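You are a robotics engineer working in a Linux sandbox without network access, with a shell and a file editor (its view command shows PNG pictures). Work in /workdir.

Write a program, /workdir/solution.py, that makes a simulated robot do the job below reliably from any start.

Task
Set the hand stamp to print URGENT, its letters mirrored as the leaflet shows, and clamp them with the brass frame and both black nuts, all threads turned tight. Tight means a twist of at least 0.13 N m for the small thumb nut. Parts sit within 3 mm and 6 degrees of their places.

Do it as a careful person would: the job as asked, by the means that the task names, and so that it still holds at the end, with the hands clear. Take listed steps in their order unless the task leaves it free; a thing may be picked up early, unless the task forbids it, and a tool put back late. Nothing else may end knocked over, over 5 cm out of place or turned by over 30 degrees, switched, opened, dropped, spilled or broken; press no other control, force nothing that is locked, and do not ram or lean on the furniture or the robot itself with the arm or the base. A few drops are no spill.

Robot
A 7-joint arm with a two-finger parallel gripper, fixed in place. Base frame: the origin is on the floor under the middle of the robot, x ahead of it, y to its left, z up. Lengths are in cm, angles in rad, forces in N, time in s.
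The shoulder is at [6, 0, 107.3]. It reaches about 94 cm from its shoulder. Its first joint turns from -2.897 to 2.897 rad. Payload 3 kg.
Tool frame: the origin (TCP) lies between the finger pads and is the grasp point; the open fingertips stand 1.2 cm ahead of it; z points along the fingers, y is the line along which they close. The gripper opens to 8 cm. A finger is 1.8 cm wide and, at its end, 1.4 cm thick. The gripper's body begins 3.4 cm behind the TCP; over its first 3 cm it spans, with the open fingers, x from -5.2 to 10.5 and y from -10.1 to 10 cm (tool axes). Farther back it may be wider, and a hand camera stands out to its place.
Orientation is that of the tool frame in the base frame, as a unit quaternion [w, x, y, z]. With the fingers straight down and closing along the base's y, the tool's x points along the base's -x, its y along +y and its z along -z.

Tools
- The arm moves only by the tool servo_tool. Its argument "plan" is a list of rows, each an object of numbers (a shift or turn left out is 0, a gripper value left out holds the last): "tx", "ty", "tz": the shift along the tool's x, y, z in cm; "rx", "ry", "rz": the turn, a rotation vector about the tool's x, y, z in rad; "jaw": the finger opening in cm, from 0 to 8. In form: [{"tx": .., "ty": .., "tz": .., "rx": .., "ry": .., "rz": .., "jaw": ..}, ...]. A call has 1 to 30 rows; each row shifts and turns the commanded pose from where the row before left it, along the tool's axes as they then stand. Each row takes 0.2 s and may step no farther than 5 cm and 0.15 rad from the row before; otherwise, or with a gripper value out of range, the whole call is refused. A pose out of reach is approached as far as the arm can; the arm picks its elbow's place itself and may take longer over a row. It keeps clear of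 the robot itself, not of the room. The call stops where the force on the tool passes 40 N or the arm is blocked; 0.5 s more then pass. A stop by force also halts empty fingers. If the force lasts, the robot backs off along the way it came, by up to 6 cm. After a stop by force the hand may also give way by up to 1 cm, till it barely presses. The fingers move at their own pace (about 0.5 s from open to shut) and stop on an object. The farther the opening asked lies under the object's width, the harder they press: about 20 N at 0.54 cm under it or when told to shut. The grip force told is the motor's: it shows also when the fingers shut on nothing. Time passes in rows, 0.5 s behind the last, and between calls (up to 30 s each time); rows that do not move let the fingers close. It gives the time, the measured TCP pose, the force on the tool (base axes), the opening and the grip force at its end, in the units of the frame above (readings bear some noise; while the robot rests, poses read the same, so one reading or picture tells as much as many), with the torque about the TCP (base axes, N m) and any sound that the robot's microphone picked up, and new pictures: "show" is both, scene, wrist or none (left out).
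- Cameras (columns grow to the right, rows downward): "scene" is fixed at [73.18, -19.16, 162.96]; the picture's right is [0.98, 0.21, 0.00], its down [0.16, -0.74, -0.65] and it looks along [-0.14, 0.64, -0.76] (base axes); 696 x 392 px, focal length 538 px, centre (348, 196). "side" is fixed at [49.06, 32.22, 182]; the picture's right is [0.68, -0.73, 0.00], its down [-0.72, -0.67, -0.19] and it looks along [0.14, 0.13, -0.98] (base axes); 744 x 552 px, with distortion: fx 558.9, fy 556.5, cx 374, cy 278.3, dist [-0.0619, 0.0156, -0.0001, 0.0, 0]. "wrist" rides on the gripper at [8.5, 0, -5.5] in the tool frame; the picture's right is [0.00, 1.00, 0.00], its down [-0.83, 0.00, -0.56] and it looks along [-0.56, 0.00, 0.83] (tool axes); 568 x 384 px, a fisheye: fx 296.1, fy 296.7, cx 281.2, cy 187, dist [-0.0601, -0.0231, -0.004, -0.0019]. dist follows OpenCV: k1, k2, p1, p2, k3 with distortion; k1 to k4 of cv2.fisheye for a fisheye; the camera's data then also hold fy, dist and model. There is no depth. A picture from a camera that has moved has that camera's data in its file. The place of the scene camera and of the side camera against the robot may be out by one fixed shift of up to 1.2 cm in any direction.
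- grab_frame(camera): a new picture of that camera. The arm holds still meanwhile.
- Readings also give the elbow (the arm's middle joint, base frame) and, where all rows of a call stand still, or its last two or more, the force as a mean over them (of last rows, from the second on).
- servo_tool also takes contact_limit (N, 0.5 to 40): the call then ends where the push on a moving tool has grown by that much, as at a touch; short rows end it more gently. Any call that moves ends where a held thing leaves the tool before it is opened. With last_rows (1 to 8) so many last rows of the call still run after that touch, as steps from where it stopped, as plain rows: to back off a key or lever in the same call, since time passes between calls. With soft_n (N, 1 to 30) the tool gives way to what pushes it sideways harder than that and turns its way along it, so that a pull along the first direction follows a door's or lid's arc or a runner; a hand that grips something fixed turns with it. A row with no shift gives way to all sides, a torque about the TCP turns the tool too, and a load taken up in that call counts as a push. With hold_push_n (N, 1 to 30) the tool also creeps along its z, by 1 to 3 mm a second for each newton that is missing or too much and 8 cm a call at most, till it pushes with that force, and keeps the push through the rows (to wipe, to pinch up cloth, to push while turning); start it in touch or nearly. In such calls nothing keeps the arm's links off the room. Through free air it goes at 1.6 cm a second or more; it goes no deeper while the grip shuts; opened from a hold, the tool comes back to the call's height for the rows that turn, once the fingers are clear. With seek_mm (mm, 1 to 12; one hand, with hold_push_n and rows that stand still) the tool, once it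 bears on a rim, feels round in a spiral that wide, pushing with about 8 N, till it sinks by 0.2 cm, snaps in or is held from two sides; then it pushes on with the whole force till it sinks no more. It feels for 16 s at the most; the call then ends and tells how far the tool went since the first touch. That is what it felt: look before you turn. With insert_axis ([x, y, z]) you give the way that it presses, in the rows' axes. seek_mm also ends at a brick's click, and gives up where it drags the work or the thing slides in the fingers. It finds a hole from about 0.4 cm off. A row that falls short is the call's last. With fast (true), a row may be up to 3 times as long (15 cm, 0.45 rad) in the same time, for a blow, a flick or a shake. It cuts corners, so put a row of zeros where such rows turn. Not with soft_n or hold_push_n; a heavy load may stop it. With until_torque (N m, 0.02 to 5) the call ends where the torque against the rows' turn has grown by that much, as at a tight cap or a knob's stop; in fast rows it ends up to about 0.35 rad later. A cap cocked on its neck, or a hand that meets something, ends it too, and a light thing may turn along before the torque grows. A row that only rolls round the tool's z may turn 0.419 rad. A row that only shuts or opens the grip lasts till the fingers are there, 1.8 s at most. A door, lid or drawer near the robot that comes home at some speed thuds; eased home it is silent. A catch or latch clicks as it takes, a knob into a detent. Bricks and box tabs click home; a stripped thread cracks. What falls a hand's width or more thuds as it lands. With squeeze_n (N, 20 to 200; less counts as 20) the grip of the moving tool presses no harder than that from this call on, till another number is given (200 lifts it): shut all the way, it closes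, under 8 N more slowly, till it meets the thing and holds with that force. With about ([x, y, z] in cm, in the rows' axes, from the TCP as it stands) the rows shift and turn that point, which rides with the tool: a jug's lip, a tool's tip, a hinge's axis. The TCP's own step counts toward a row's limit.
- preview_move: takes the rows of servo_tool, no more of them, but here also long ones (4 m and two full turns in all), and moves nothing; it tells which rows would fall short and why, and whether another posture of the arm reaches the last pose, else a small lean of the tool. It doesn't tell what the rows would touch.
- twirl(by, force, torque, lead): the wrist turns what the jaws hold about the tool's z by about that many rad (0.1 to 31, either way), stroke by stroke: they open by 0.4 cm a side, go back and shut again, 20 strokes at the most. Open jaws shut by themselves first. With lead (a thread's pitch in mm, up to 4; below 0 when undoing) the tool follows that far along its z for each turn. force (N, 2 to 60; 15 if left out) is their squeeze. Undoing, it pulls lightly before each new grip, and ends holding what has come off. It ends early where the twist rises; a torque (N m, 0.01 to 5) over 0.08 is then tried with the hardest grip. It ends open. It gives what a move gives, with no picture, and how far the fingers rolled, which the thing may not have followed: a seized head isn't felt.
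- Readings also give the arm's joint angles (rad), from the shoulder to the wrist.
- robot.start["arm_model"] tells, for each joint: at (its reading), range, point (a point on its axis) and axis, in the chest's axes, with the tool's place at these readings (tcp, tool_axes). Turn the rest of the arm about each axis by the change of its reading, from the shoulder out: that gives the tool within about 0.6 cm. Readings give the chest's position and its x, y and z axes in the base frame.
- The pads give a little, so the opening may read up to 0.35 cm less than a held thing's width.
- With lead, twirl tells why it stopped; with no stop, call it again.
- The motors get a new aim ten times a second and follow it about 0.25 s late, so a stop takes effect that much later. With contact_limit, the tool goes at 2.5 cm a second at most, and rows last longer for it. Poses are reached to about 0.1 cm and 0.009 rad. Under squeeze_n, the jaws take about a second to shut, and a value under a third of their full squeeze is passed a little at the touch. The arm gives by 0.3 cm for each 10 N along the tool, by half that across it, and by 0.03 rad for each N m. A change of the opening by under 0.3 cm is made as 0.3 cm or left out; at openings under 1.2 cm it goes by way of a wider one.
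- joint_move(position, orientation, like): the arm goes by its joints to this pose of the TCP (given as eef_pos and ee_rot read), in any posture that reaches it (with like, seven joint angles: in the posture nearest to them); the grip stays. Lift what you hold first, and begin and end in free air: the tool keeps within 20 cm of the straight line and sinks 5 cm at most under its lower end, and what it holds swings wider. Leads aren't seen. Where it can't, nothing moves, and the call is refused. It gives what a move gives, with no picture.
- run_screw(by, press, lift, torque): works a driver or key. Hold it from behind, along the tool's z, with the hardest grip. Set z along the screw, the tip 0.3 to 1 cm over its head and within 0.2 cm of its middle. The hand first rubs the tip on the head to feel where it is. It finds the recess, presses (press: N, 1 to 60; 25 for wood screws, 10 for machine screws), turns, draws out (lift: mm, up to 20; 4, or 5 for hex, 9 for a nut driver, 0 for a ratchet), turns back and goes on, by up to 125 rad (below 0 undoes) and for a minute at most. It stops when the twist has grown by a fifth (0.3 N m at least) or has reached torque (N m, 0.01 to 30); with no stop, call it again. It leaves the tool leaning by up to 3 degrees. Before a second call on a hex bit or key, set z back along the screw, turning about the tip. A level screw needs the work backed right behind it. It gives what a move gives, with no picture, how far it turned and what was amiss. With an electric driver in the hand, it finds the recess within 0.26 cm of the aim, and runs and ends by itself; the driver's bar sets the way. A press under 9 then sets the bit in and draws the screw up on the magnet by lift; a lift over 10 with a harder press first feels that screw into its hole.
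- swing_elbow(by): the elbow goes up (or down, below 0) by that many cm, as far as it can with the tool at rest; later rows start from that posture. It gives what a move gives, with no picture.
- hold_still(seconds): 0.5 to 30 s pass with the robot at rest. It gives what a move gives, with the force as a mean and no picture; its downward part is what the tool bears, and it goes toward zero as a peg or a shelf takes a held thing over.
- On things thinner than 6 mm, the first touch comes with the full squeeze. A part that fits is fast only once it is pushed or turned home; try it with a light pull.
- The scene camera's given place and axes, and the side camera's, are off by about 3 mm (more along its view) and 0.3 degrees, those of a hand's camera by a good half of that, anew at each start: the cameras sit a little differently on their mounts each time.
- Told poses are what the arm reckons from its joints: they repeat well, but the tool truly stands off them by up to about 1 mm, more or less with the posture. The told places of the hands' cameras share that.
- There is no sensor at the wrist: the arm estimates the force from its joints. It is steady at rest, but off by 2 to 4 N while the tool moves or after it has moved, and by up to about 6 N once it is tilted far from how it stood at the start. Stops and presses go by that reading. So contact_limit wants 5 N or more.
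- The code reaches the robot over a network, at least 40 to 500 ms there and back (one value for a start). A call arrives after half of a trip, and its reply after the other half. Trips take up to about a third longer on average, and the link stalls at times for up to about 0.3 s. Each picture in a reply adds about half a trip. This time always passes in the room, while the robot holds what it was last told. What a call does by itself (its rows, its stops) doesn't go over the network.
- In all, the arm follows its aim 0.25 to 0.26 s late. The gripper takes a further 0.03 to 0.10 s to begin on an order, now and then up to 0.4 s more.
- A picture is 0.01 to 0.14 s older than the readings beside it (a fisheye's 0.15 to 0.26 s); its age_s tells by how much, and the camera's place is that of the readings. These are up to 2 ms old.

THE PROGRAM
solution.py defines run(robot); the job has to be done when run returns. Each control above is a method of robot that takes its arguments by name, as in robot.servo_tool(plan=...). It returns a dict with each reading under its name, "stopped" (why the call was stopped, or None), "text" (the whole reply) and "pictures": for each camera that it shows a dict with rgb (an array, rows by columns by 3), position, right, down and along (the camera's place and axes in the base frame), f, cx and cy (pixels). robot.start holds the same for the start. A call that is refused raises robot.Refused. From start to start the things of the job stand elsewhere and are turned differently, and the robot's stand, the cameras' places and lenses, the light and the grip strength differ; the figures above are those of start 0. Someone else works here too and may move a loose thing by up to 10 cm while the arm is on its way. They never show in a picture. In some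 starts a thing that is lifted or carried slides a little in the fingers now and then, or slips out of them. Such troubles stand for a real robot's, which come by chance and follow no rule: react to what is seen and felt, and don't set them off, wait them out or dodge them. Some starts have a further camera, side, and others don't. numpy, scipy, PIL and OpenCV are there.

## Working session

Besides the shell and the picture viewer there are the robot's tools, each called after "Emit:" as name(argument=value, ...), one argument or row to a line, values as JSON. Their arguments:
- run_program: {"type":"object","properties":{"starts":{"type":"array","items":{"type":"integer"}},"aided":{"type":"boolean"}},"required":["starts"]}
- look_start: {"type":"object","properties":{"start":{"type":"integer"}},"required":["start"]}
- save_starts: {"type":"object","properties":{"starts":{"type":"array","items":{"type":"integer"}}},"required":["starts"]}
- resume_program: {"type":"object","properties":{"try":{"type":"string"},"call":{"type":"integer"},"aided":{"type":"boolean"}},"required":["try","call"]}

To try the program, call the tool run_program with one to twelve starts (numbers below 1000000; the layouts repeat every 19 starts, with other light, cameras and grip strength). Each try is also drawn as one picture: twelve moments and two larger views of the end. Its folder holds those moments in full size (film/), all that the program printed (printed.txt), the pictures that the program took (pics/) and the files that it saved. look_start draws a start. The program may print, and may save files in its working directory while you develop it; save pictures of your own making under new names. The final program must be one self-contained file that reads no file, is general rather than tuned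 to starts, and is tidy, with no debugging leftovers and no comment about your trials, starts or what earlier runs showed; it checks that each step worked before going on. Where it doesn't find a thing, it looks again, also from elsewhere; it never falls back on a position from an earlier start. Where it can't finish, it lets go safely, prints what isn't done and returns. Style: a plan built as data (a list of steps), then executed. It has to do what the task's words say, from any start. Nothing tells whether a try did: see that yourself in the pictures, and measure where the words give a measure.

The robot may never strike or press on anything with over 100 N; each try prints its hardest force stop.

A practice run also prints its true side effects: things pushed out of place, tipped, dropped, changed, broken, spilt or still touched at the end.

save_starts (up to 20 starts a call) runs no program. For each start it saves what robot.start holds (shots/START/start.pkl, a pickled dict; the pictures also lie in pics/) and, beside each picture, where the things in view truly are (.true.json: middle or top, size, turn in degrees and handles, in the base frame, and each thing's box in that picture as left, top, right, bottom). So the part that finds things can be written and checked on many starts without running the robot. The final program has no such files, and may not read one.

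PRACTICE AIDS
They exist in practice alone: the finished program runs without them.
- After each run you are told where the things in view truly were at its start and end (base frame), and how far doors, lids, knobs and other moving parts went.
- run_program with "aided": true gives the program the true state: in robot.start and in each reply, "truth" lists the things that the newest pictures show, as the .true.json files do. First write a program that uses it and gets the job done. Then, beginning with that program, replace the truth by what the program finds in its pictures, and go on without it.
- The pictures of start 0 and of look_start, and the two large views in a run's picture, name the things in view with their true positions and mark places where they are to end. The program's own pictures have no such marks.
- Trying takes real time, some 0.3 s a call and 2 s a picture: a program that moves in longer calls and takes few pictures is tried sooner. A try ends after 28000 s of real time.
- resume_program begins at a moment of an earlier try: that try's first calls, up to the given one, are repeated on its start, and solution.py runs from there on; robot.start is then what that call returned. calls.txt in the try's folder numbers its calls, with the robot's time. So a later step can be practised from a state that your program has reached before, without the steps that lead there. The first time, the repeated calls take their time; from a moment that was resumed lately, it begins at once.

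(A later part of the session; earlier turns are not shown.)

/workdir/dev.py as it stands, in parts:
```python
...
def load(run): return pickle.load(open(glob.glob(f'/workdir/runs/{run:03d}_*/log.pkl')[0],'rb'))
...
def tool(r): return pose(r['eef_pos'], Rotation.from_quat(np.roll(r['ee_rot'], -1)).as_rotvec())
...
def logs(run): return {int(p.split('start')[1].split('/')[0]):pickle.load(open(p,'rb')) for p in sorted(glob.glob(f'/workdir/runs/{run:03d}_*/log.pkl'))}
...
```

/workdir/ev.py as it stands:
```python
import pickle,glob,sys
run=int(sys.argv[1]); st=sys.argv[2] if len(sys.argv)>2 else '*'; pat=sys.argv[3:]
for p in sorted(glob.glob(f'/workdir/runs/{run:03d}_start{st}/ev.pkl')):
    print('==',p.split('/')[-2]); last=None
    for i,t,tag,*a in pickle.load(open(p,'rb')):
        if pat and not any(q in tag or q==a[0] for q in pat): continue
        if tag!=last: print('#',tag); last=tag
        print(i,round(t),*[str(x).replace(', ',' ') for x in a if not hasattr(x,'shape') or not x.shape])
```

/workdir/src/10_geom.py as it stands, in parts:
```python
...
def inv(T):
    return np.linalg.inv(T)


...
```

```bash
cd /workdir && python3 ev.py 047 76; python3 ev.py 046 76;  python3 ev.py 041 76 | head; cat > q6.py <<'EOF'
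from dev import *
import sys
S=[s for s in pickle.load(open('runs/040_start76/st.pkl','rb')) if 'tighten the right' in s[0]][0][2]
H=S['holder']
for run in (41,47,46):
    L=logs(run)[76]; print(run)
    for i,(t,r) in enumerate(L):
        if run==41 and (i%6!=1): continue
        T=inv(H)@tool(r); h=[th for th in r.get('truth',[]) if 'holder' in th['name']]
        print(i,r['time_s'],T[:3,3],r['finger_gap'],r['ft_force'],np.array(r['joint angles']),[(x['centre'],x['yaw'],x['tilt']) for x in h])
EOF
python3 q6.py | cut -c1-220
```

```text
== 047_start76
# finish
6 595 follow_frame [0.07 -0.13 0.0 0.0 0.0 -0.04] 0.72
== 046_start76
# finish
6 596 follow_frame [0.09 -0.06 0.0 0.0 0.0 -0.21] 0.68
16 641 stop stopped in row 12: the held thing left the tool; the commanded pose is [81.72 44.71 85.18] [0.4 -0.3 0.2] -0.08
16 641 TROUBLE stopped in row 12: the held thing left the tool; the commanded pose is now the m
19 646 follow_frame [0.03 -0.1 0.0 0.0 0.0 0.11] 0.67
== 041_start76
# tighten the right nut
2 390 follow_frame [0.13 0.07 0.0 0.0 0.0 0.04] 0.66
104 688 twist 0.31 [2.01 2.01 2.01 2.05 2.05 2.09 2.58] 0.1
115 710 twist 0.34 [2.01 2.01 2.01 2.05 2.05 2.09 2.58] 0.3
126 732 twist 0.37 [2.01 2.01 2.01 2.05 2.05 2.09 2.58] 0.0
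128 735 find_placed [-0.02 -0.17 -0.04 0.0 0.0 -0.0] 0.94
128 735 find_placed [-0.0 -0.15 -0.3 0.0 0.0 -0.0] 0.81
41
1 388.8 [ 7.818 -0.103  4.290] 2.96 [0.5, -0.6, -0.7] [ 0.483  1.210  0.185  0.869 -1.100  0.646 -1.791] [([76.4, 50.2, 79.5], -45.0, 0)]
7 397.6 [ 8.101 -0.189  2.220] 2.66 [0.3, -1.2, -0.3] [ 0.044  1.438  0.871  0.962 -0.897  0.328 -3.290] [([76.3, 50.2, 79.5], -45.0, 0)]
13 405.7 [ 7.910 -0.096  2.170] 2.58 [1.1, -1.0, 0.0] [ 0.510  1.257  0.126  0.829 -1.047  0.616 -1.789] [([76.4, 50.3, 79.5], -45.0, 0)]
19 425.5 [ 7.967 -0.082  2.280] 2.58 [-0.1, -0.1, -0.1] [ 0.536  1.250  0.066  0.840 -0.984  0.592 -1.806] [([76.4, 50.2, 79.5], -45.0, 0)]
25 444.9 [ 7.917 -0.103  2.210] 2.62 [1.4, -0.2, -1.1] [ 0.555  1.248  0.024  0.845 -0.944  0.581 -1.812] [([76.4, 50.3, 79.5], -45.0, 0)]
31 464.8 [ 7.932 -0.132  2.220] 2.55 [1.2, -0.4, -0.2] [ 0.583  1.244 -0.035  0.852 -0.871  0.560 -1.829] [([76.4, 50.3, 79.5], -45.0, 0)]
37 484.8 [ 7.889 -0.132  2.230] 2.62 [0.6, -1.1, 0.0] [ 0.604  1.246 -0.073  0.853 -0.827  0.557 -1.848] [([76.4, 50.3, 79.5], -45.0, 0)]
43 504.2 [ 7.903 -0.061  2.270] 2.55 [0.7, -0.2, 0.1] [ 0.613  1.251 -0.094  0.846 -0.794  0.553 -1.855] [([76.4, 50.2, 79.5], -45.0, 0)]
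49 523.6 [ 7.811 -0.096  2.290] 2.58 [0.8, -1.3, 0.1] [ 0.618  1.243 -0.105  0.862 -0.785  0.536 -1.859] [([76.3, 50.3, 79.5], -45.0, 0)]
55 542.7 [ 7.932 -0.118  2.230] 2.62 [0.1, -1.0, -0.9] [ 0.621  1.243 -0.115  0.866 -0.787  0.532 -1.848] [([76.3, 50.3, 79.5], -45.0, 0)]
61 562.3 [ 7.833 -0.132  2.220] 2.62 [-0.6, -0.6, 0.4] [ 0.627  1.243 -0.122  0.867 -0.785  0.532 -1.845] [([76.4, 50.3, 79.5], -45.0, 0)]
67 581.6 [ 7.847 -0.089  2.300] 2.62 [0.6, -0.1, -0.7] [ 0.635  1.246 -0.141  0.862 -0.737  0.531 -1.874] [([76.3, 50.3, 79.5], -45.0, 0)]
73 600.7 [ 7.840 -0.110  2.240] 2.62 [0.0, -0.9, -1.1] [ 0.651  1.246 -0.171  0.867 -0.719  0.522 -1.868] [([76.3, 50.2, 79.5], -45.0, 0)]
79 620.9 [ 7.875 -0.089  2.190] 2.66 [0.9, 0.0, -0.3] [ 0.651  1.250 -0.173  0.864 -0.707  0.524 -1.876] [([76.3, 50.2, 79.5], -45.0, 0)]
85 640.0 [ 7.896 -0.167  2.230] 2.62 [0.4, -1.0, -0.9] [ 0.674  1.244 -0.218  0.883 -0.668  0.499 -1.880] [([76.3, 50.3, 79.5], -45.0, 0)]
91 659.6 [ 7.953 -0.096  2.170] 2.58 [-0.1, 0.3, -1.4] [ 0.682  1.257 -0.237  0.867 -0.618  0.506 -1.915] [([76.4, 50.2, 79.5], -45.0, 0)]
97 678.4 [ 8.002 -0.160  2.230] 2.01 [2.1, 1.5, -1.6] [ 0.232  1.278  0.450  1.014 -0.672  0.168 -2.990] [([76.3, 50.2, 79.5], -45.0, 0)]
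103 687.4 [ 7.939 -0.111  2.270] 2.62 [1.3, 0.7, -0.2] [ 0.682  1.251 -0.234  0.871 -0.627  0.510 -1.909] [([76.4, 50.3, 79.5], -45.0, 0)]
109 700.9 [ 8.024 -0.125  2.210] 2.01 [0.6, -1.5, -1.2] [ 0.286  1.253  0.354  1.018 -0.651  0.157 -2.882] [([76.3, 50.2, 79.5], -45.0, 0)]
115 710.0 [ 7.939 -0.125  2.210] 2.62 [0.6, -1.1, 0.2] [ 0.695  1.253 -0.260  0.876 -0.604  0.501 -1.908] [([76.3, 50.3, 79.5], -45.0, 0)]
121 723.5 [ 8.009 -0.210  2.280] 2.05 [3.9, -0.6, -0.5] [ 0.340  1.230  0.253  1.026 -0.648  0.138 -2.751] [([76.3, 50.2, 79.5], -45.0, 0)]
127 733.7 [ 7.854 -0.096  4.210] 2.55 [1.3, -1.3, 0.5] [ 0.702  1.210 -0.258  0.909 -0.592  0.513 -1.929] [([76.4, 50.2, 79.5], -45.0, 0)]
47
0 581.6 [ 7.840 -0.068  2.280] 2.62 [0.6, -0.1, -0.7] [ 0.635  1.246 -0.141  0.862 -0.737  0.531 -1.874] [([76.3, 50.3, 79.5], -45.0, 0)]
1 584.2 [ 7.896 -0.139  4.220] 2.62 [1.0, -0.1, 0.0] [ 0.635  1.196 -0.136  0.904 -0.738  0.536 -1.885] [([76.3, 50.3, 79.5], -45.0, 0)]
2 586.9 [-7.964 -0.164  3.880] 1.33 [0.4, -0.7, 0.1] [ 0.661  1.058 -0.002  1.216 -0.857  0.131 -2.190] [([76.3, 50.3, 79.5], -45.0, 0)]
3 589.9 [-7.943 -0.157  2.380] 1.33 [-0.2, -0.7, -0.3] [ 0.668  1.091 -0.016  1.192 -0.862  0.119 -2.175] [([76.3, 50.3, 79.5], -45.0, 0)]
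4 591.5 [-7.880 -0.193  4.420] 1.33 [-0.2, -0.3, -1.3] [ 0.654  1.045  0.009  1.225 -0.859  0.138 -2.196] [([76.3, 50.3, 79.5], -45.0, 0)]
5 594.1 [ 7.882 -0.238  4.140] 2.93 [0.3, -0.9, -0.4] [ 0.653  1.196 -0.168  0.913 -0.714  0.527 -1.881] [([76.3, 50.3, 79.5], -45.0, 0)]
6 595.1 [ 7.846 -0.231  4.130] 2.93 [0.3, -0.9, -0.4] [ 0.654  1.196 -0.168  0.915 -0.716  0.525 -1.881] [([76.3, 50.3, 79.5], -45.0, 0)]
7 597.0 [ 7.896 -0.252  2.230] 2.93 [0.5, -0.5, -0.3] [ 0.653  1.237 -0.175  0.885 -0.719  0.517 -1.868] [([76.3, 50.3, 79.5], -45.0, 0)]
8 598.2 [ 7.875 -0.245  2.220] 2.62 [0.6, -0.7, -0.1] [ 0.654  1.241 -0.176  0.878 -0.716  0.525 -1.862] [([76.3, 50.3, 79.5], -45.0, 0)]
9 603.5 [ 7.889 -0.301  2.310] 2.55 [0.7, -0.3, -0.6] [ 0.649  1.234 -0.164  0.887 -0.731  0.522 -1.859] [([76.4, 50.2, 79.5], -45.0, 0)]
10 609.0 [ 7.846 -0.287  2.200] 2.62 [0.0, -0.1, -1.0] [ 0.646  1.237 -0.159  0.881 -0.740  0.524 -1.854] [([76.3, 50.2, 79.5], -45.0, 0)]
11 614.3 [ 7.882 -0.323  2.210] 2.55 [0.4, -0.7, -0.1] [ 0.658  1.236 -0.185  0.890 -0.705  0.510 -1.864] [([76.4, 50.2, 79.5], -45.0, 0)]
12 619.3 [ 7.839 -0.322  2.250] 2.62 [1.1, -0.9, -0.5] [ 0.649  1.230 -0.166  0.894 -0.716  0.515 -1.876] [([76.4, 50.2, 79.5], -45.0, 0)]
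13 624.8 [ 7.811 -0.365  2.210] 2.55 [-0.1, -1.0, 0.0] [ 0.674  1.234 -0.211  0.897 -0.675  0.506 -1.881] [([76.3, 50.2, 79.5], -45.0, 0)]
14 630.0 [ 7.790 -0.315  2.280] 2.62 [1.3, 0.0, -0.8] [ 0.665  1.230 -0.197  0.902 -0.700  0.497 -1.862] [([76.4, 50.2, 79.5], -45.0, 0)]
15 635.4 [ 7.853 -0.266  2.190] 2.66 [0.0, -0.6, -0.3] [ 0.679  1.243 -0.223  0.887 -0.649  0.508 -1.890] [([76.3, 50.2, 79.5], -45.0, 0)]
16 640.5 [ 7.818 -0.344  2.270] 2.62 [1.0, -1.3, 0.2] [ 0.668  1.232 -0.202  0.901 -0.674  0.503 -1.885] [([76.4, 50.2, 79.5], -45.0, 0)]
17 645.9 [ 7.839 -0.280  2.260] 2.55 [0.3, -0.6, -0.9] [ 0.682  1.239 -0.230  0.895 -0.639  0.497 -1.894] [([76.4, 50.2, 79.5], -45.0, 0)]
18 651.0 [ 7.846 -0.315  2.240] 2.62 [1.0, -0.7, -0.5] [ 0.674  1.236 -0.215  0.895 -0.661  0.503 -1.887] [([76.4, 50.2, 79.5], -45.0, 0)]
19 656.3 [ 7.832 -0.301  2.200] 2.66 [0.9, -1.0, -0.4] [ 0.688  1.243 -0.239  0.890 -0.637  0.504 -1.895] [([76.4, 50.2, 79.5], -45.0, 0)]
20 661.8 [ 7.811 -0.337  2.220] 2.55 [0.7, 0.3, 0.5] [ 0.679  1.237 -0.223  0.897 -0.668  0.501 -1.874] [([76.5, 50.2, 79.5], -45.0, 0)]
21 667.3 [ 7.832 -0.330  2.250] 2.62 [1.2, -0.7, -0.4] [ 0.691  1.237 -0.248  0.901 -0.621  0.494 -1.894] [([76.4, 50.2, 79.5], -45.0, 0)]
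22 672.6 [ 7.804 -0.358  2.200] 2.58 [1.1, -1.5, -0.5] [ 0.682  1.234 -0.232  0.904 -0.649  0.494 -1.883] [([76.4, 50.2, 79.5], -45.0, 0)]
23 673.6 [ 7.811 -0.365  2.190] 2.58 [1.2, -1.5, -0.5] [ 0.682  1.234 -0.232  0.904 -0.649  0.494 -1.883] [([76.4, 50.2, 79.5], -45.0, 0)]
24 675.3 [ 7.804 -0.301 11.820] 2.58 [0.3, 0.0, -2.2] [ 0.677  1.042 -0.187  1.009 -0.639  0.565 -1.967] [([76.4, 50.2, 79.5], -45.0, 0)]
46
0 581.6 [ 7.840 -0.068  2.280] 2.62 [0.6, -0.1, -0.7] [ 0.635  1.246 -0.141  0.862 -0.737  0.531 -1.874] [([76.3, 50.3, 79.5], -45.0, 0)]
1 584.1 [ 7.875 -0.117  4.210] 2.62 [1.2, 0.0, 0.4] [ 0.637  1.197 -0.136  0.904 -0.738  0.536 -1.883] [([76.3, 50.3, 79.5], -45.0, 0)]
2 586.6 [-7.950 -0.207  3.900] 1.33 [-0.1, -0.8, -1.0] [ 0.658  1.056  0.003  1.218 -0.859  0.133 -2.190] [([76.3, 50.3, 79.5], -45.0, 0)]
3 591.1 [-7.915 -0.143  1.900] 1.33 [-2.1, -2.0, 8.0] [ 0.670  1.105 -0.023  1.183 -0.867  0.112 -2.162] [([76.4, 50.3, 79.5], -45.0, 0)]
4 592.8 [-7.929 -0.157  3.240] 1.33 [0.0, -0.6, -1.1] [ 0.658  1.072  0.002  1.206 -0.864  0.131 -2.183] [([76.4, 50.3, 79.5], -45.0, 0)]
5 595.4 [ 7.896 -0.195  4.230] 2.93 [0.9, -0.6, 0.3] [ 0.649  1.194 -0.161  0.913 -0.712  0.529 -1.888] [([76.4, 50.3, 79.5], -45.0, 0)]
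6 596.4 [ 7.868 -0.181  4.260] 2.93 [0.8, -0.5, 0.5] [ 0.649  1.194 -0.161  0.913 -0.714  0.529 -1.887] [([76.4, 50.3, 79.5], -45.0, 0)]
7 598.4 [ 7.945 -0.245  2.230] 2.93 [0.4, -1.1, -1.1] [ 0.651  1.243 -0.169  0.874 -0.714  0.527 -1.868] [([76.4, 50.3, 79.5], -45.0, 0)]
8 599.5 [ 7.945 -0.245  2.240] 2.62 [0.4, -1.1, -1.1] [ 0.651  1.243 -0.169  0.874 -0.714  0.527 -1.868] [([76.4, 50.3, 79.5], -45.0, 0)]
9 605.2 [ 7.931 -0.217  2.250] 2.55 [0.8, -0.2, -0.1] [ 0.646  1.241 -0.159  0.874 -0.726  0.527 -1.866] [([76.4, 50.2, 79.5], -45.0, 0)]
10 610.5 [ 7.903 -0.259  2.280] 2.62 [1.2, -0.1, 0.8] [ 0.670  1.239 -0.206  0.887 -0.681  0.511 -1.869] [([76.4, 50.2, 79.5], -45.0, 0)]
11 616.2 [ 7.839 -0.308  2.240] 2.55 [1.0, -0.5, 0.2] [ 0.661  1.241 -0.187  0.880 -0.700  0.525 -1.873] [([76.4, 50.2, 79.5], -45.0, 0)]
12 621.2 [ 7.825 -0.351  2.270] 2.62 [0.4, 0.1, -0.7] [ 0.651  1.232 -0.171  0.894 -0.723  0.511 -1.861] [([76.4, 50.2, 79.5], -45.0, 0)]
13 626.6 [ 7.875 -0.245  2.170] 2.55 [0.8, -0.7, -0.7] [ 0.667  1.244 -0.199  0.878 -0.684  0.520 -1.878] [([76.3, 50.2, 79.5], -45.0, 0)]
14 631.9 [ 7.868 -0.280  2.170] 2.62 [0.6, -0.1, 0.2] [ 0.660  1.239 -0.187  0.887 -0.702  0.510 -1.866] [([76.4, 50.2, 79.5], -45.0, 0)]
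15 637.2 [ 7.853 -0.266  2.230] 2.66 [0.8, 0.1, -0.4] [ 0.679  1.244 -0.222  0.881 -0.646  0.515 -1.895] [([76.4, 50.2, 79.5], -45.0, 0)]
16 641.0 [ 7.825 -0.223  2.980] 1.75 [0.4, -0.3, 0.2] [ 0.265  1.241  0.377  1.037 -0.721  0.145 -2.834] [([76.3, 50.2, 79.5], -45.0, 0)]
17 642.9 [ 7.846 -0.231  6.110] 1.75 [0.9, -0.4, -1.7] [ 0.246  1.171  0.398  1.089 -0.721  0.173 -2.833] [([76.3, 50.2, 79.5], -45.0, 0)]
18 645.4 [ 7.868 -0.224  4.190] 2.85 [0.8, -1.4, -0.7] [ 0.660  1.192 -0.182  0.922 -0.700  0.520 -1.883] [([76.3, 50.2, 79.5], -45.0, 0)]
19 646.4 [ 7.875 -0.231  4.200] 2.85 [0.7, -1.1, -0.6] [ 0.660  1.192 -0.182  0.922 -0.700  0.520 -1.883] [([76.3, 50.2, 79.5], -45.0, 0)]
20 648.3 [ 7.882 -0.323  2.230] 2.85 [0.7, 0.3, 0.2] [ 0.660  1.234 -0.188  0.894 -0.705  0.508 -1.868] [([76.3, 50.2, 79.5], -45.0, 0)]
21 649.5 [ 7.889 -0.330  2.220] 2.55 [0.7, 0.2, 0.2] [ 0.660  1.234 -0.188  0.894 -0.705  0.508 -1.868] [([76.3, 50.2, 79.5], -45.0, 0)]
22 654.5 [ 7.903 -0.316  2.200] 2.58 [1.0, -1.0, -0.5] [ 0.649  1.237 -0.168  0.885 -0.716  0.520 -1.866] [([76.4, 50.2, 79.5], -45.0, 0)]
23 660.0 [ 7.882 -0.351  2.190] 2.55 [0.2, -0.1, -0.6] [ 0.674  1.237 -0.213  0.894 -0.668  0.508 -1.878] [([76.4, 50.1, 79.5], -45.0, 0)]
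24 665.5 [ 7.889 -0.344  2.260] 2.58 [1.0, -1.1, -0.5] [ 0.660  1.232 -0.190  0.897 -0.689  0.504 -1.880] [([76.4, 50.2, 79.5], -45.0, 0)]
25 671.1 [ 7.903 -0.358  2.260] 2.62 [1.5, -0.3, -0.3] [ 0.658  1.232 -0.183  0.895 -0.712  0.510 -1.864] [([76.4, 50.2, 79.5], -45.0, 0)]
26 676.4 [ 7.860 -0.344  2.180] 2.58 [0.5, -0.5, -0.4] [ 0.668  1.237 -0.202  0.892 -0.688  0.510 -1.876] [([76.4, 50.2, 79.5], -45.0, 0)]
27 681.6 [ 7.917 -0.358  2.250] 2.62 [1.0, -1.6, -0.3] [ 0.681  1.236 -0.229  0.901 -0.651  0.496 -1.885] [([76.4, 50.2, 79.5], -45.0, 0)]
28 687.2 [ 7.853 -0.351  2.210] 2.62 [1.4, -0.8, -0.4] [ 0.668  1.234 -0.204  0.897 -0.672  0.504 -1.880] [([76.4, 50.2, 79.5], -45.0, 0)]
29 692.5 [ 7.903 -0.386  2.220] 2.62 [0.6, -0.9, -1.1] [ 0.688  1.236 -0.243  0.904 -0.630  0.496 -1.894] [([76.4, 50.2, 79.5], -45.0, 0)]
30 697.9 [ 7.874 -0.358  2.280] 2.62 [0.5, -1.0, -0.6] [ 0.679  1.236 -0.223  0.897 -0.653  0.506 -1.887] [([76.4, 50.2, 79.5], -45.0, 0)]
31 703.5 [ 7.860 -0.358  2.190] 2.62 [0.2, -1.0, -1.0] [ 0.672  1.232 -0.211  0.902 -0.684  0.496 -1.871] [([76.4, 50.2, 79.5], -45.0, 0)]
32 708.7 [ 7.931 -0.386  2.240] 2.62 [0.4, -0.5, -2.0] [ 0.681  1.234 -0.230  0.902 -0.642  0.497 -1.894] [([76.4, 50.2, 79.5], -45.0, 0)]
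33 714.0 [ 7.882 -0.365  2.220] 2.62 [0.5, -0.4, -0.4] [ 0.677  1.236 -0.220  0.897 -0.667  0.506 -1.876] [([76.4, 50.2, 79.5], -45.0, 0)]
34 719.5 [ 7.867 -0.323  2.240] 2.62 [0.6, -0.2, 0.0] [ 0.686  1.236 -0.237  0.902 -0.646  0.490 -1.888] [([76.4, 50.2, 79.5], -45.0, 0)]
35 724.8 [ 7.853 -0.351  2.210] 2.62 [0.3, 0.0, 0.1] [ 0.698  1.239 -0.262  0.902 -0.600  0.492 -1.904] [([76.4, 50.2, 79.5], -45.0, 0)]
36 725.8 [ 7.846 -0.344  2.220] 2.62 [0.3, 0.0, 0.1] [ 0.698  1.239 -0.262  0.902 -0.600  0.492 -1.904] [([76.4, 50.2, 79.5], -45.0, 0)]
37 727.5 [ 7.860 -0.358 11.870] 2.62 [0.7, 0.8, -0.1] [ 0.696  1.042 -0.220  1.016 -0.599  0.557 -1.983] [([76.4, 50.2, 79.5], -45.0, 0)]
```

```bash
cd /workdir && ls && wc -l src/* && cat b.sh && cat src/70_job.py
```

```text
b.sh
base.py
bn.py
cam.py
chk.py
cut10.py
cut11.py
dev.py
ed.py
edge.py
ev.py
ex1.py
ex2.py
ex3.py
ex4.py
ex5.py
ex6.py
ex7.py
fal.py
glyphs.pkl
hs.py
inhand.py
lay.py
lst.py
m1.py
m2.py
m3.py
m4.py
m5.py
m6.py
m7.py
m8.py
mkfresh.py
mkres.py
mont.py
nt.py
pic.py
pics
q1.py
q2.py
q3.py
q4.py
q5.py
q6.py
replay.py
res.py
runs
sd.py
sd2.py
shots
show.py
solution.py
src
src_bak1
src_bak2
src_old
start0
t.py
tail.py
v
x1.py
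x10.py
x11.py
x2.py
x3.py
x4.py
x5.py
x6.py
x7.py
x8.py
x9.py
xa.py
xb.py
xc.py
xd.py
xe.py
xf.py
xg.py
xl.py
  122 src/10_geom.py
  199 src/20_view.py
   22 src/25_calib.py
  123 src/30_arm.py
  205 src/35_parts.py
  150 src/40_find.py
  184 src/50_bench.py
  298 src/60_hand.py
  269 src/70_job.py
   47 src/90_run.py
   74 src/dbg.py
 1693 total
cat src/[0-9]*.py src/dbg.py "$@" tail.py > solution.py; python3 -c "import solution"


# ---------------------------------------------------------------- the job

NUT_OPEN, NUT_SHUT = 2.6, 1.75
NUDGES = [(0, 0)] + [put(at(yaw=2.4 * k), (0, 0.065 * np.sqrt(k + 3), 0))[:2] for k in range(22)]     # a spiral
THREAD_TURNS = 6.3
TIGHT = 0.13


class Job(Worker):
    """The steps of setting the stamp."""

    def calibrate(self):
        """Finds how the hand camera sits."""
        self.mount = find_mount(self.robot.start['pictures']['wrist'])
        for yaw in (0.0, 0.4, -0.8, 1.2):
            if self.mount is not None:
                return
            self.move(self.arm.aim @ at(yaw=yaw), jaw=8)
            self.mount = find_mount(self.arm.picture())
        if self.mount is None:
            self.mount = MOUNT

    def find_stamp(self):
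        """Looks for the holder from high above, beginning where the scene camera points."""
        camera = self.robot.start['pictures']['scene']
        place, along = np.array(camera['position']), np.array(camera['along'])
        ahead = bearing(place + along * (TABLE - place[2]) / along[2])
        for turn, reach in ((0, 62), (-20, 62), (20, 62), (40, 55), (-40, 55), (0, 70), (0, 48)):
            self.move(at(*SHOULDER[:2], TABLE + 30, ahead + turn * DEG) @ at(reach) @ DOWN)
            overview = self.look()
            if (holder := find_holder(overview)) is None:
                continue
            self.bench = Bench(holder)
            self.bench.chart(overview)
            view = self.look_at(put(holder, (0, -2, 0)), 20, leans=(0, 20), yaws=(90, 0, 180, 270))
            if view and self.refit_holder(view, (1, 1, 0, 0, 0, 0.1), (10, 5, 3, 2)):
                self.bench.chart(view)
                self.bench.scan(view)
                return
        raise Trouble('the holder is not to be seen')

    def find_parts(self):
        for place in NEAR_PLACES:
            self.survey(self.bench.on_table(*place)[:3, 3])

    def refit_holder(self, view, spread=(0.2, 0.2, 0, 0, 0, 0.01), reaches=(6, 3, 2, 2)):
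        """Follows the holder, which has some play in its stand; tells whether it was seen."""
        carried = self.part.kind.boxes(self.arm.pose @ self.held) if self.part else []
        T, share = fit([HOLDER_FACE], self.bench.holder, [view.behind(self.bench.boxes(self.bench.parts) + carried)], spread, reaches)
        if share > 0.5:
            for part in self.bench.fitted():
                part.pose = T @ self.bench.local(part.pose)
            self.bench.holder = T
        return share > 0.5

    def follow_holder(self, view):
        if not self.refit_holder(view) and not self.refit_holder(view, (1, 1, 0, 0, 0, 0.1), (10, 5, 3, 2)):
            raise Trouble('the holder is not at its place')

    def on_holder(self, P):
        return self.bench.holder @ P

    def find_placed(self, kind, home, view, heights):
        """A list with the pose, in the holder's frame, of a part that was let go at its home; empty if it isn't seen."""
        view = view.behind(self.bench.boxes(self.bench.parts) if kind is not NUT else [])
        spread = (0.3, 0.15, 0.3, 0.03, 0.03, 0.03) if kind is not NUT else (0.1, 0.1, 0.3, 0, 0, 0)
        fits = [fit(kind.outlines, self.on_holder(raised(home, z)), [view], spread, (10, 5, 3, 2)) for z in heights]
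        T, share = max(fits, key=lambda f: f[1])
        return [self.bench.local(T)] if share > kind.least_share else []

    def confirm(self, part, home, heights):
        """Checks that a part that was let go sits at its home; it is first looked for at these heights over it."""
        def seated(P):
            miss = inv(home) @ P
            return abs(miss[2, 3]) < 0.29 and abs(miss[1, 3]) < 0.3 and tilt_of(miss) < 7 * DEG

        point = self.on_holder(home)[:3, 3]
        found = self.find_placed(part.kind, home, self.look(), heights)
        if not any(map(seated, found)) and (view := self.look_at(point, 15, leans=(0, -15, 20))):
            found += self.find_placed(part.kind, home, view, heights)
        if not found:
            self.bench.leads[part.kind] = point
            raise Trouble(f'the {part.kind.name} is not at its place')
        P = found[-1]
        part.fitted = seated(P)
        part.upside_down = part.kind is NUT and not part.fitted and abs(P[2, 3] - FRAME_THICKNESS) < 0.25
        part.pose = self.on_holder(level(P, FRAME_THICKNESS) if part.upside_down else P)
        self.bench.parts.append(part)
        if part.upside_down:
            raise Trouble('the nut slides down its stud, so it is upside down')
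        if not part.fitted:
            raise Trouble(f'the {part.kind.name} has not dropped into place')

    def hover(self, P, home):
        """Carries the held part to a pose by the holder, from which it can go on to its home; returns a view."""
        self.travel(self.on_holder(P) @ inv(self.held), then=[self.on_holder(raised(home, z)) @ inv(self.held) for z in (2.6, 1)])
        view = self.look()
        self.check_held(view)
        return view

    def sink(self, start, depth, enough, low_end=(0, 0, 0), step=0.12):
        """Lowers the held part from a pose on the holder; where it meets an edge, it is tried a little aside."""
        for x, y in NUDGES:
            self.place(self.on_holder(at(x, y) @ start), step=0.5)
            self.lower(depth, step)
            if put(self.bench.local(self.arm.pose @ self.held), low_end)[2] < put(start, low_end)[2] - enough:
                return
            self.move(raised(self.arm.aim, depth), step=0.5)
            self.check_held(self.look())
        raise Trouble(f'the {self.part.kind.name} does not go into its place')

    def set_letter(self, letter):
        """Closes up the row with the next block and sets that block in behind it."""
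        home = home_of(letter)
        final = at(-0.05 if letter == WORD[-1] else -0.25) @ home
        above = at(z=CHANNEL_DEPTH + 0.3)
        self.fetch(KINDS[letter], self.on_holder(home))
        self.follow_holder(self.hover(home @ at(-0.6, 0, HOVER), home))
        if letter != WORD[0]:
            self.move(self.on_holder(home @ above @ at(-0.6)) @ inv(self.held), contact_limit=10)
            self.arm.move(self.on_holder(home @ above @ at(0.06)) @ inv(self.held), step=0.12)
        depth = 1.05 if self.grip.across else 0.08
        self.sink(final @ above, depth, depth - 0.32)
        self.confirm(self.release(), final, (0, 0.8))

    def set_frame(self):
        """Lays the frame over the letters and studs."""
        self.fetch(FRAME, self.bench.holder)
        self.follow_holder(self.hover(at(0, -5, 2.6), np.eye(4)))
        self.move(self.on_holder(at(0, 0, 2.6)) @ inv(self.held), step=1.5)
        self.check_held(self.look())
        if self.grip.across:
            self.sink(at(z=1.9), 1.45, 0.95)
        else:
            # A finger reaches into the window, so that end stays up while the other goes over its stud.
            end = -np.sign(self.grip.tool[0, 3]) * CHANNEL_END
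            tilted = at(end, 0, 1.75) @ pose(turn=(0, np.sign(end) * 5.5 * DEG, 0)) @ at(-end)
            self.sink(tilted, 0.85, 0.53, (end, 0, 0))
        self.confirm(self.release(3.2), np.eye(4), (0, 1.2))

    def follow_frame(self, view):
        """Follows the holder by the frame that covers it."""
        carried = NUT.boxes(self.arm.pose @ self.held) if self.part else []
        view = view.behind(self.bench.boxes(part for part in self.bench.parts if part.kind is not FRAME) + carried)
        T, share = fit(FRAME.outlines, self.bench.holder, [view], (0.15, 0.15, 0, 0, 0, 0.008), (6, 3, 2, 2))
        if share > FRAME.least_share:
            self.bench.holder = T

    def set_nut(self, side):
        """Sets a nut on the tip of a stud."""
        home = at(side * STUD_X, 0, NUT_LEVELS[1])
        self.fetch(NUT, self.on_holder(home))
        self.follow_frame(self.hover(raised(home, 1.9), home))
        self.sink(raised(home, 0.55), 0.68, 0.36, step=0.08)
        self.confirm(self.release(2), home, (0, -0.45))

    def stroke_for(self, side):
        """The tool poses, a row apart, of the longest clockwise stroke round a stud that there is room for."""
        yaws = np.arange(300, -61, -5)
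        for lean, tips, least, row in ((0, 0.25, 55, 22), (45, 0.35, 30, 8.5)):
            def tool(yaw):
                return self.on_holder(pinch((side * STUD_X, 0, FRAME_THICKNESS + tips + 0.75), 0.75, yaw, lean))

            def free(yaw):
                between_letters = lean == 0 and abs(yaw % 180 - 90) < 50
                wound_up = abs(twist_of(tool(yaw)) - yaw_of(self.bench.holder) - yaw * DEG) > 1
                return (not between_letters and not wound_up and within_reach(raised(tool(yaw), 2))
                        and self.bench.allows(tool(yaw), NUT_OPEN, self.bench.fitted(), 0.1))

            longest = max((list(run) for ok, run in itertools.groupby(yaws, free) if ok), key=len, default=[0])
            span = min(longest[0] - longest[-1], 85)
            if span >= least:
                middle = (longest[0] + longest[-1]) / 2
                return [tool(yaw) for yaw in np.linspace(middle + span / 2, middle - span / 2, int(np.ceil(span / row)) + 1)]
        raise Trouble('the hand has no room to turn the nut')

    def turn(self, steps):
        if not self.arm.follow(steps):
            raise Trouble(self.arm.reply['stopped'] or 'a stroke was out of reach')

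    def twist_borne(self, stroke):
        """The twist that the nut bears in the hardest grip, or None while it still follows the fingers.

        A nut that stands still spreads the pads as they climb over one of its corners. The twist
        is what the reading drops by when the fingers open there, with the arm at rest."""
        steps = [T for A, B in zip(stroke, stroke[1:]) for T in between(A, B, turn=0.11)][-12:]
        self.turn([*steps[::-1], steps[0], 0])
        gaps = []
        while len(steps) > 1 and not (len(gaps) > 1 and np.ptp(gaps) > 0.045 and gaps[-1] > gaps[-2]):
            steps.pop(0)
            self.turn(steps[:1])
            gaps.append(self.arm.gap)
        twist = self.arm.reply['ft_torque'][2]
        self.arm.jaws(NUT_OPEN)
        twist -= self.arm.reply['ft_torque'][2]
        self.turn([0, *steps, steps[-1], NUT_OPEN])
        return twist if np.ptp(gaps) > 0.045 else None

    def nut_on(self, side):
        nuts = [part for part in self.bench.fitted() if part.kind is NUT]
        return next((nut for nut in nuts if side * self.bench.local(nut.pose)[0, 3] > 0), None)

    def tighten_nut(self, side):
        """Turns the nut down its stud, stroke by stroke, until it is tight."""
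        if not self.nut_on(side):
            self.set_nut(side)
        nut = self.nut_on(side)
        stroke = self.stroke_for(side)
        # The open fingers pass the end letter only where they close across the holder.
        entry = int(np.argmax([abs(self.bench.local(T)[1, 1]) for T in stroke]))
        self.travel(raised(stroke[entry], 2), jaw=NUT_OPEN + 0.3)
        before = self.bench.holder
        self.follow_frame(self.look())
        stroke = [self.bench.holder @ inv(before) @ T for T in stroke]
        self.move(stroke[entry], contact_limit=10)
        self.arm.follow([NUT_OPEN, *stroke[entry:]])
        cycle = [*stroke[::-1], stroke[0], NUT_SHUT, *stroke[1:], stroke[-1], NUT_OPEN]
        count = max(1, 30 // len(cycle))
        seat = at(side * STUD_X, 0, FRAME_THICKNESS)
        while len(nut.twists) < (3 if nut.twist > TIGHT else 6):
            if nut.turns > THREAD_TURNS + 4 and not nut.twists:
                nut.fitted, nut.turns = False, 0.0
                raise Trouble('the nut has not caught its thread')
            if nut.turns > 4 * THREAD_TURNS:
                raise Trouble('the nut could not be turned tight')
            self.turn(cycle * count)
            self.arm.take_up_drift()
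            nut.turns += count * (twist_of(stroke[0]) - twist_of(stroke[-1])) / (2 * np.pi)
            if nut.turns > THREAD_TURNS and (twist := self.twist_borne(stroke)) is not None:
                nut.twists += (twist,)
        print(f'The nut stands still in the hardest grip and bears {nut.twist:.2f} N m.')
        self.move(raised(self.arm.aim, 2), step=0.9)
        if any(P[2, 3] > FRAME_THICKNESS + 0.3 for P in self.find_placed(NUT, seat, self.look(), (0, 0.4))):
            nut.twists = nut.twists[:1]
            raise Trouble('the nut stands too high')
        nut.pose = self.on_holder(seat)

    def check_tight(self):
        """Gives more strokes to a nut that has not borne the twist asked for."""
        for side in (1, -1):
            nut = self.nut_on(side)
            if nut.twist < TIGHT:
                nut.twists = nut.twists[-1:]
                self.tighten_nut(side)
            if nut.twist < TIGHT:
                raise Trouble('a nut has borne too little twist')

    def inspect(self):
        """Checks from above that every part is still at its place."""
        def seen(kind, home):
            T, share = fit(kind.outlines, self.on_holder(home), [view], kind.spread)
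            return share > kind.least_share and apart(level(self.bench.local(T), 0), level(home, 0)) < 0.5

        unseen = [(KINDS[letter], home_of(letter)) for letter in WORD] + [(FRAME, np.eye(4))]
        unseen += [(NUT, at(side * STUD_X, 0, FRAME_THICKNESS)) for side in (-1, 1)]
        for x in (0, STUD_X, -STUD_X):
            if unseen and (view := self.look_at(self.on_holder(at(x))[:3, 3], 17)):
                unseen = [entry for entry in unseen if not seen(*entry)]
        if unseen:
            raise Trouble(f'the {unseen[0][0].name} is not seen at its place')

    def withdraw(self):
        """Leaves the hand open and well above the bench."""
        if self.part:
            self.arm.move(raised(self.arm.aim, TABLE - self.arm.aim[2, 3]), step=0.3, contact_limit=8)
            self.release()
        self.arm.move(raised(self.arm.aim, max(0, TABLE + 20 - self.arm.aim[2, 3])))
```

```bash
cd /workdir && cat src/90_run.py && cat src/30_arm.py && cat src/dbg.py && cat tail.py && cat chk.py
```

```text
PLAN = [
    ('calibrate the hand camera', Job.calibrate),
    ('find the stamp', Job.find_stamp),
    ('find the parts', Job.find_parts),
    *[(f'set the letter {letter}', Job.set_letter, letter) for letter in WORD],
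    ('lay on the brass frame', Job.set_frame),
    ('set on the right nut', Job.set_nut, 1),
    ('tighten the right nut', Job.tighten_nut, 1),
    ('set on the left nut', Job.set_nut, -1),
    ('tighten the left nut', Job.tighten_nut, -1),
    ('make sure that both nuts are tight', Job.check_tight),
    ('inspect the stamp', Job.inspect),
]
ATTEMPTS = 5


def attempt(job, name, action, *arguments):
    """Runs an action once; tells whether it went well."""
    try:
        action(job, *arguments)
        return True
    except (Trouble, job.robot.Refused) as trouble:
        print(f'{name}: {trouble}')
        return False


def carry_out(job, name, action, *arguments):
    for _ in range(ATTEMPTS):
        if attempt(job, name, action, *arguments):
            return True
        if not any(attempt(job, 'let go', Job.let_go) for _ in range(3)):
            break
    return False


def run(robot):
    job = Job(robot)
    left = list(PLAN)
    while left and carry_out(job, *left[0]):
        left.pop(0)
    attempt(job, 'withdraw', Job.withdraw)
    if left:
        print('Not done: ' + ', '.join(step[0] for step in left))
    else:
        print('The stamp is set to URGENT and clamped.')


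# ---------------------------------------------------------------- the arm

SHOULDER = np.array([6.0, 0.0, 107.3])


def bearing(point):
    return np.arctan2(point[1] - SHOULDER[1], point[0] - SHOULDER[0])


def stretch(T):
    """How far from the shoulder the wrist has to be for a tool pose."""
    flange = put(T, (0, 0, -20.7)) - SHOULDER
    along = flange @ T[:3, 2]
    return np.hypot(along, np.sqrt(flange @ flange - along ** 2) - 8.8)


def split(T):
    """A tool pose as place, twist and lean; the twist is counted as the last joint can take it."""
    R = (T @ DOWN)[:3, :3]
    axis = np.cross([0, 0, 1], R[2])
    lean = -axis / (np.linalg.norm(axis) + 1e-12) * np.arccos(np.clip(R[2, 2], -1, 1))
    twist = yaw_of(T @ DOWN @ pose(turn=-lean))
    middle = bearing(T[:3, 3]) + 45 * DEG
    return np.r_[T[:3, 3], middle + wrap(twist - middle), lean[:2]]


def join(v):
    return at(*v[:4]) @ pose(turn=(v[4], v[5], 0)) @ DOWN


def twist_of(T):
    return split(T)[3]


def within_reach(T):
    return stretch(T) < 70.6 and abs(twist_of(T) - bearing(T[:3, 3]) - 45 * DEG) < 157 * DEG


def between(A, B, step=4.0, turn=0.13):
    """Tool poses from A (left out) to B, a row apart."""
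    a, b = split(A), split(B)
    n = max(np.linalg.norm((b - a)[:3]) / step, np.linalg.norm((b - a)[3:]) * 1.1 / turn)
    return [join(a + (b - a) * s) for s in np.linspace(0, 1, int(n) + 2)[1:]]


def rows_through(start, steps):
    """The rows for a list of tool poses and finger openings, and the pose at their end."""
    rows = []
    for step in steps:
        if np.isscalar(step):
            rows.append({'jaw': float(step)})
        else:
            D = inv(start) @ step
            values = np.r_[D[:3, 3], turn_of(D)].round(6).tolist()
            rows.append(dict(zip(('tx', 'ty', 'tz', 'rx', 'ry', 'rz'), values)))
            start = step
    return rows, start


class Arm:
    """Moves the tool to poses in the base frame and keeps the newest readings."""

    def __init__(self, robot):
        self.robot = robot
        self.note(robot.start)
        self.aim = self.pose

    def note(self, reply):
        self.reply = reply
        self.pose = pose(reply['eef_pos'], Rotation.from_quat(np.roll(reply['ee_rot'], -1)).as_rotvec())
        self.gap = reply['finger_gap']
        return reply

    def follow(self, steps, jaw=None, **options):
        """Runs through tool poses and finger openings; tells whether it got to the end."""
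        for first in range(0, len(steps), 30):
            rows, end = rows_through(self.aim, steps[first:first + 30])
            if jaw is not None:
                rows[0]['jaw'], jaw = float(jaw), None
            reply = self.note(self.robot.servo_tool(plan=rows, **options))
            if reply['stopped'] or 'out of reach' in reply['text']:
                self.aim = self.pose
                return False
            self.aim = end
        return True

    def move(self, *poses, step=4.0, **options):
        """Goes through the poses in straight lines, pausing at each."""
        path = []
        for A, B in zip((self.aim, *poses), poses):
            path += between(A, B, step) + [B]
        return self.follow(path, **options)

    def settle(self, T, **options):
        """Goes to a pose and corrects the aim until the tool reads it closely."""
        arrived = self.move(T, **options)
        for _ in range(3):
            miss = inv(self.pose) @ T
            off = np.linalg.norm(miss[:3, 3])
            if not arrived or off > 0.35 or (off < 0.04 and np.linalg.norm(turn_of(miss)) < 0.005):
                break
            arrived = self.move(self.aim @ miss, **options)
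        return arrived

    def take_up_drift(self):
        """Relative rows add up small errors: draws the reckoned aim toward the measured pose."""
        self.aim = join((split(self.aim) + split(self.pose)) / 2)

    def jaws(self, opening):
        self.follow([opening, self.aim, self.aim])

    def picture(self):
        self.follow([self.aim], show='wrist')
        self.take_up_drift()
        return self.reply['pictures']['wrist']

    def reaches(self, *poses):
        path = []
        for A, B in zip((self.aim, *poses), poses):
            path += between(A, B, 25, 0.9)
        return 'fall short' not in self.robot.preview_move(plan=rows_through(self.aim, path)[0])['text']


import pickle as _pk, inspect as _in, time as _tm, traceback as _tb
_LOG = []; _EV = []; _TAG = ['']
_note = Arm.note
def _n(self, reply):
    _LOG.append((_TAG[0], dict(reply)))
    if reply.get('stopped'): _ev('stop', reply['stopped'][:70], reply['eef_pos'], reply['ft_force'], reply['ft_torque'][2])
    return _note(self, reply)
Arm.note = _n
def _six(T): return np.r_[T[:3,3],turn_of(T)/DEG].round(2).tolist()
def _ev(*a): _EV.append((len(_LOG)-1, _LOG[-1][1]['time_s'], _TAG[0], *a))
_fit = fit
def fit(outlines, guess, views, *a, **k):
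    T, s = _fit(outlines, guess, views, *a, **k); who = _in.stack(0)[1].function
    if who == 'seen': who = 'inspect'
    if who == '<listcomp>': who = _in.stack(0)[2].function
    if who not in ('find_letters','find_nuts','find_frame','find_holder'): _ev(who, _six(inv(guess) @ T), round(float(s), 2), T)
    return T, s
def _wrap(name, info):
    f = getattr(Job, name)
    def g(self, *a, **k):
        _ev(name, *info(self, *a)); return f(self, *a, **k)
    setattr(Job, name, g)
def _g(grip): s = split(grip.tool); return f'grip x{s[0]:.1f} yaw{wrap(s[3])/DEG:.0f} lean{s[5]/DEG:.0f} skew{(np.array(grip.skew)/DEG).round().tolist() if any(grip.skew) else 0}'
_wrap('take', lambda s, p, g, P: (p.kind.name, _g(g), _six(s.bench.local(P))))
_wrap('shift', lambda s, p, g: (p.kind.name,))
_wrap('set_down', lambda s, P: (_six(s.bench.local(P)),))
_wrap('release', lambda s, *a: (_six(s.bench.local(s.arm.pose @ s.held)), s.arm.reply['ft_force']))
_wrap('search', lambda s, k, p: (k.name, put(inv(s.bench.holder), p).round(1).tolist()))
_mf = match_fallen
def match_fallen(*a):
    r = _mf(*a)
    if r[0] > 0.4 or len(a[3]) != 20: _ev('match', round(r[0], 2), r[1].name, _six(r[2]))
    return r
_at = attempt
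def attempt(job, name, action, *a):
    def act(job, *a):
        try: action(job, *a)
        except (Trouble, job.robot.Refused) as t: _ev('TROUBLE', str(t)[:80]); raise
    return _at(job, name, act, *a)
_tw = Job.twist_borne
def _t(self, stroke):
    n = len(_LOG); r = _tw(self, stroke); _ev('twist', None if r is None else round(float(r), 2), [q['finger_gap'] for _, q in _LOG[n:-2]], _LOG[-3][1]['grasp_force']); return r
Job.twist_borne = _t
_co = carry_out
def carry_out(job, name, *a):
    b = job.bench
    if b: _ST.append((name, len(_LOG) - 1 + len(_PV), dict(mount=job.mount, aim=job.arm.aim, holder=b.holder, frame=b.map_frame, wood=b.wood.astype('u1'), paper=b.paper.astype('u1'), leaflet=(b.leaflet.T, b.leaflet.half), clutter=b.clutter.astype('f4'), parts=[(p.kind.name, p.pose, p.fitted, p.seen_from) for p in b.parts])))
    _TAG[0] = name; _JOB[:] = [job]; return _co(job, name, *a)
_JOB = []; _ST = []
def restore(job, s):
    job.mount = s['mount']; job.arm.aim = s['aim']; b = job.bench = Bench(s['frame'] @ at(0, 6, HOLDER_HEIGHT)); b.holder = s['holder']
    b.wood, b.paper, b.clutter = s['wood'] * 1.0, s['paper'] * 1.0, s['clutter'] * 1.0; b.leaflet.T, b.leaflet.half = s['leaflet']
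    K = [NUT, FRAME, FRAME_REST, *KINDS.values()]; K += [f for k in K if k is not FRAME_REST for f in fallen_kinds(k)]
    b.parts = [Part({k.name: k for k in K}[n], *r) for n, *r in s['parts']]
def dump():
    _pk.dump(_LOG, open('log.pkl', 'wb')); _pk.dump(_EV, open('ev.pkl', 'wb'))
    print('t', _LOG[-1][1]['time_s'], 'calls', len(_LOG), 'cpu', round(_tm.process_time()))
_PV = []
_re = Arm.reaches
def _r(self, *p):
    ok = _re(self, *p); _PV.append(ok)
    if not ok: _ev('preview no', _six(p[-1]))
    return ok
Arm.reaches = _r
_d = dump
def dump(): _pk.dump(_PV, open('pv.pkl', 'wb')); _pk.dump(_ST, open('st.pkl', 'wb')); _d()

_uw = Job.unwind
def _u(self):
    n = len(_LOG); _uw(self)
    if len(_LOG) > n: _ev('unwind', _LOG[n-1][1]['joint angles'], self.arm.reply['joint angles'])
Job.unwind = _u

_run = run
def run(robot):
    try: _run(robot)
    finally: dump()
from dev import *
run=int(sys.argv[1])
for s,L in logs(run).items():
    E=pickle.load(open(f'runs/{run:03d}_start{s}/ev.pkl','rb'))
    print(f'== {s} (L{s%19}) t={L[-1][1]["time_s"]:.0f} grip={max(r["grasp_force"] for _,r in L)}')
    for i,t,tag,*a in E:
        if a[0] in('TROUBLE','shift','stop'): print('   ',i,tag,*[str(x)[:70] for x in a[:2]])
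    # jumps of things that the hand was not near
    last={}
    for i,(t,r) in enumerate(L):
        for th in r.get('truth',[]):
            if 'centre' not in th or 'nut' in th['name'] or not any(k in th['name'] for k in('letter','frame','holder','leaflet')): continue
            c=np.array(th['centre']); n=th['name']
            if n in last and np.linalg.norm(c-last[n][1])>0.6:
                d=min(np.linalg.norm(np.array(q['eef_pos'])-last[n][1]) for _,q in L[last[n][0]:i+1])
                if d>2.2 and 'brass' not in n or d>9: print('    JUMP',n,last[n][0],i,last[n][1],c,round(d,1))
            last[n]=(i,c)
    for side in('right','left'):
        R=[r for t,r in L if t==f'tighten the {side} nut']
        if not R: continue
        T=tool(R[len(R)//2])
        ys=[(th['yaw'],th['centre'][2]) for q in R if q.get('pictures') for th in q.get('truth',[]) if 'nut' in th['name'] and 'centre' in th and np.linalg.norm(np.array(th['centre'][:2])-T[:2,3])<3]
        if ys: print('   ',side,'lean',round(180-tilt_of(T)/DEG),'past',(ys[0][0]-ys[-1][0])%360,'z',ys[-1][1],end=';')
    print(' refit shares',min([e[5] for e in E if e[3]=='refit_holder'],default=None),min([e[5] for e in E if e[3]=='follow_frame'],default=None))
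```

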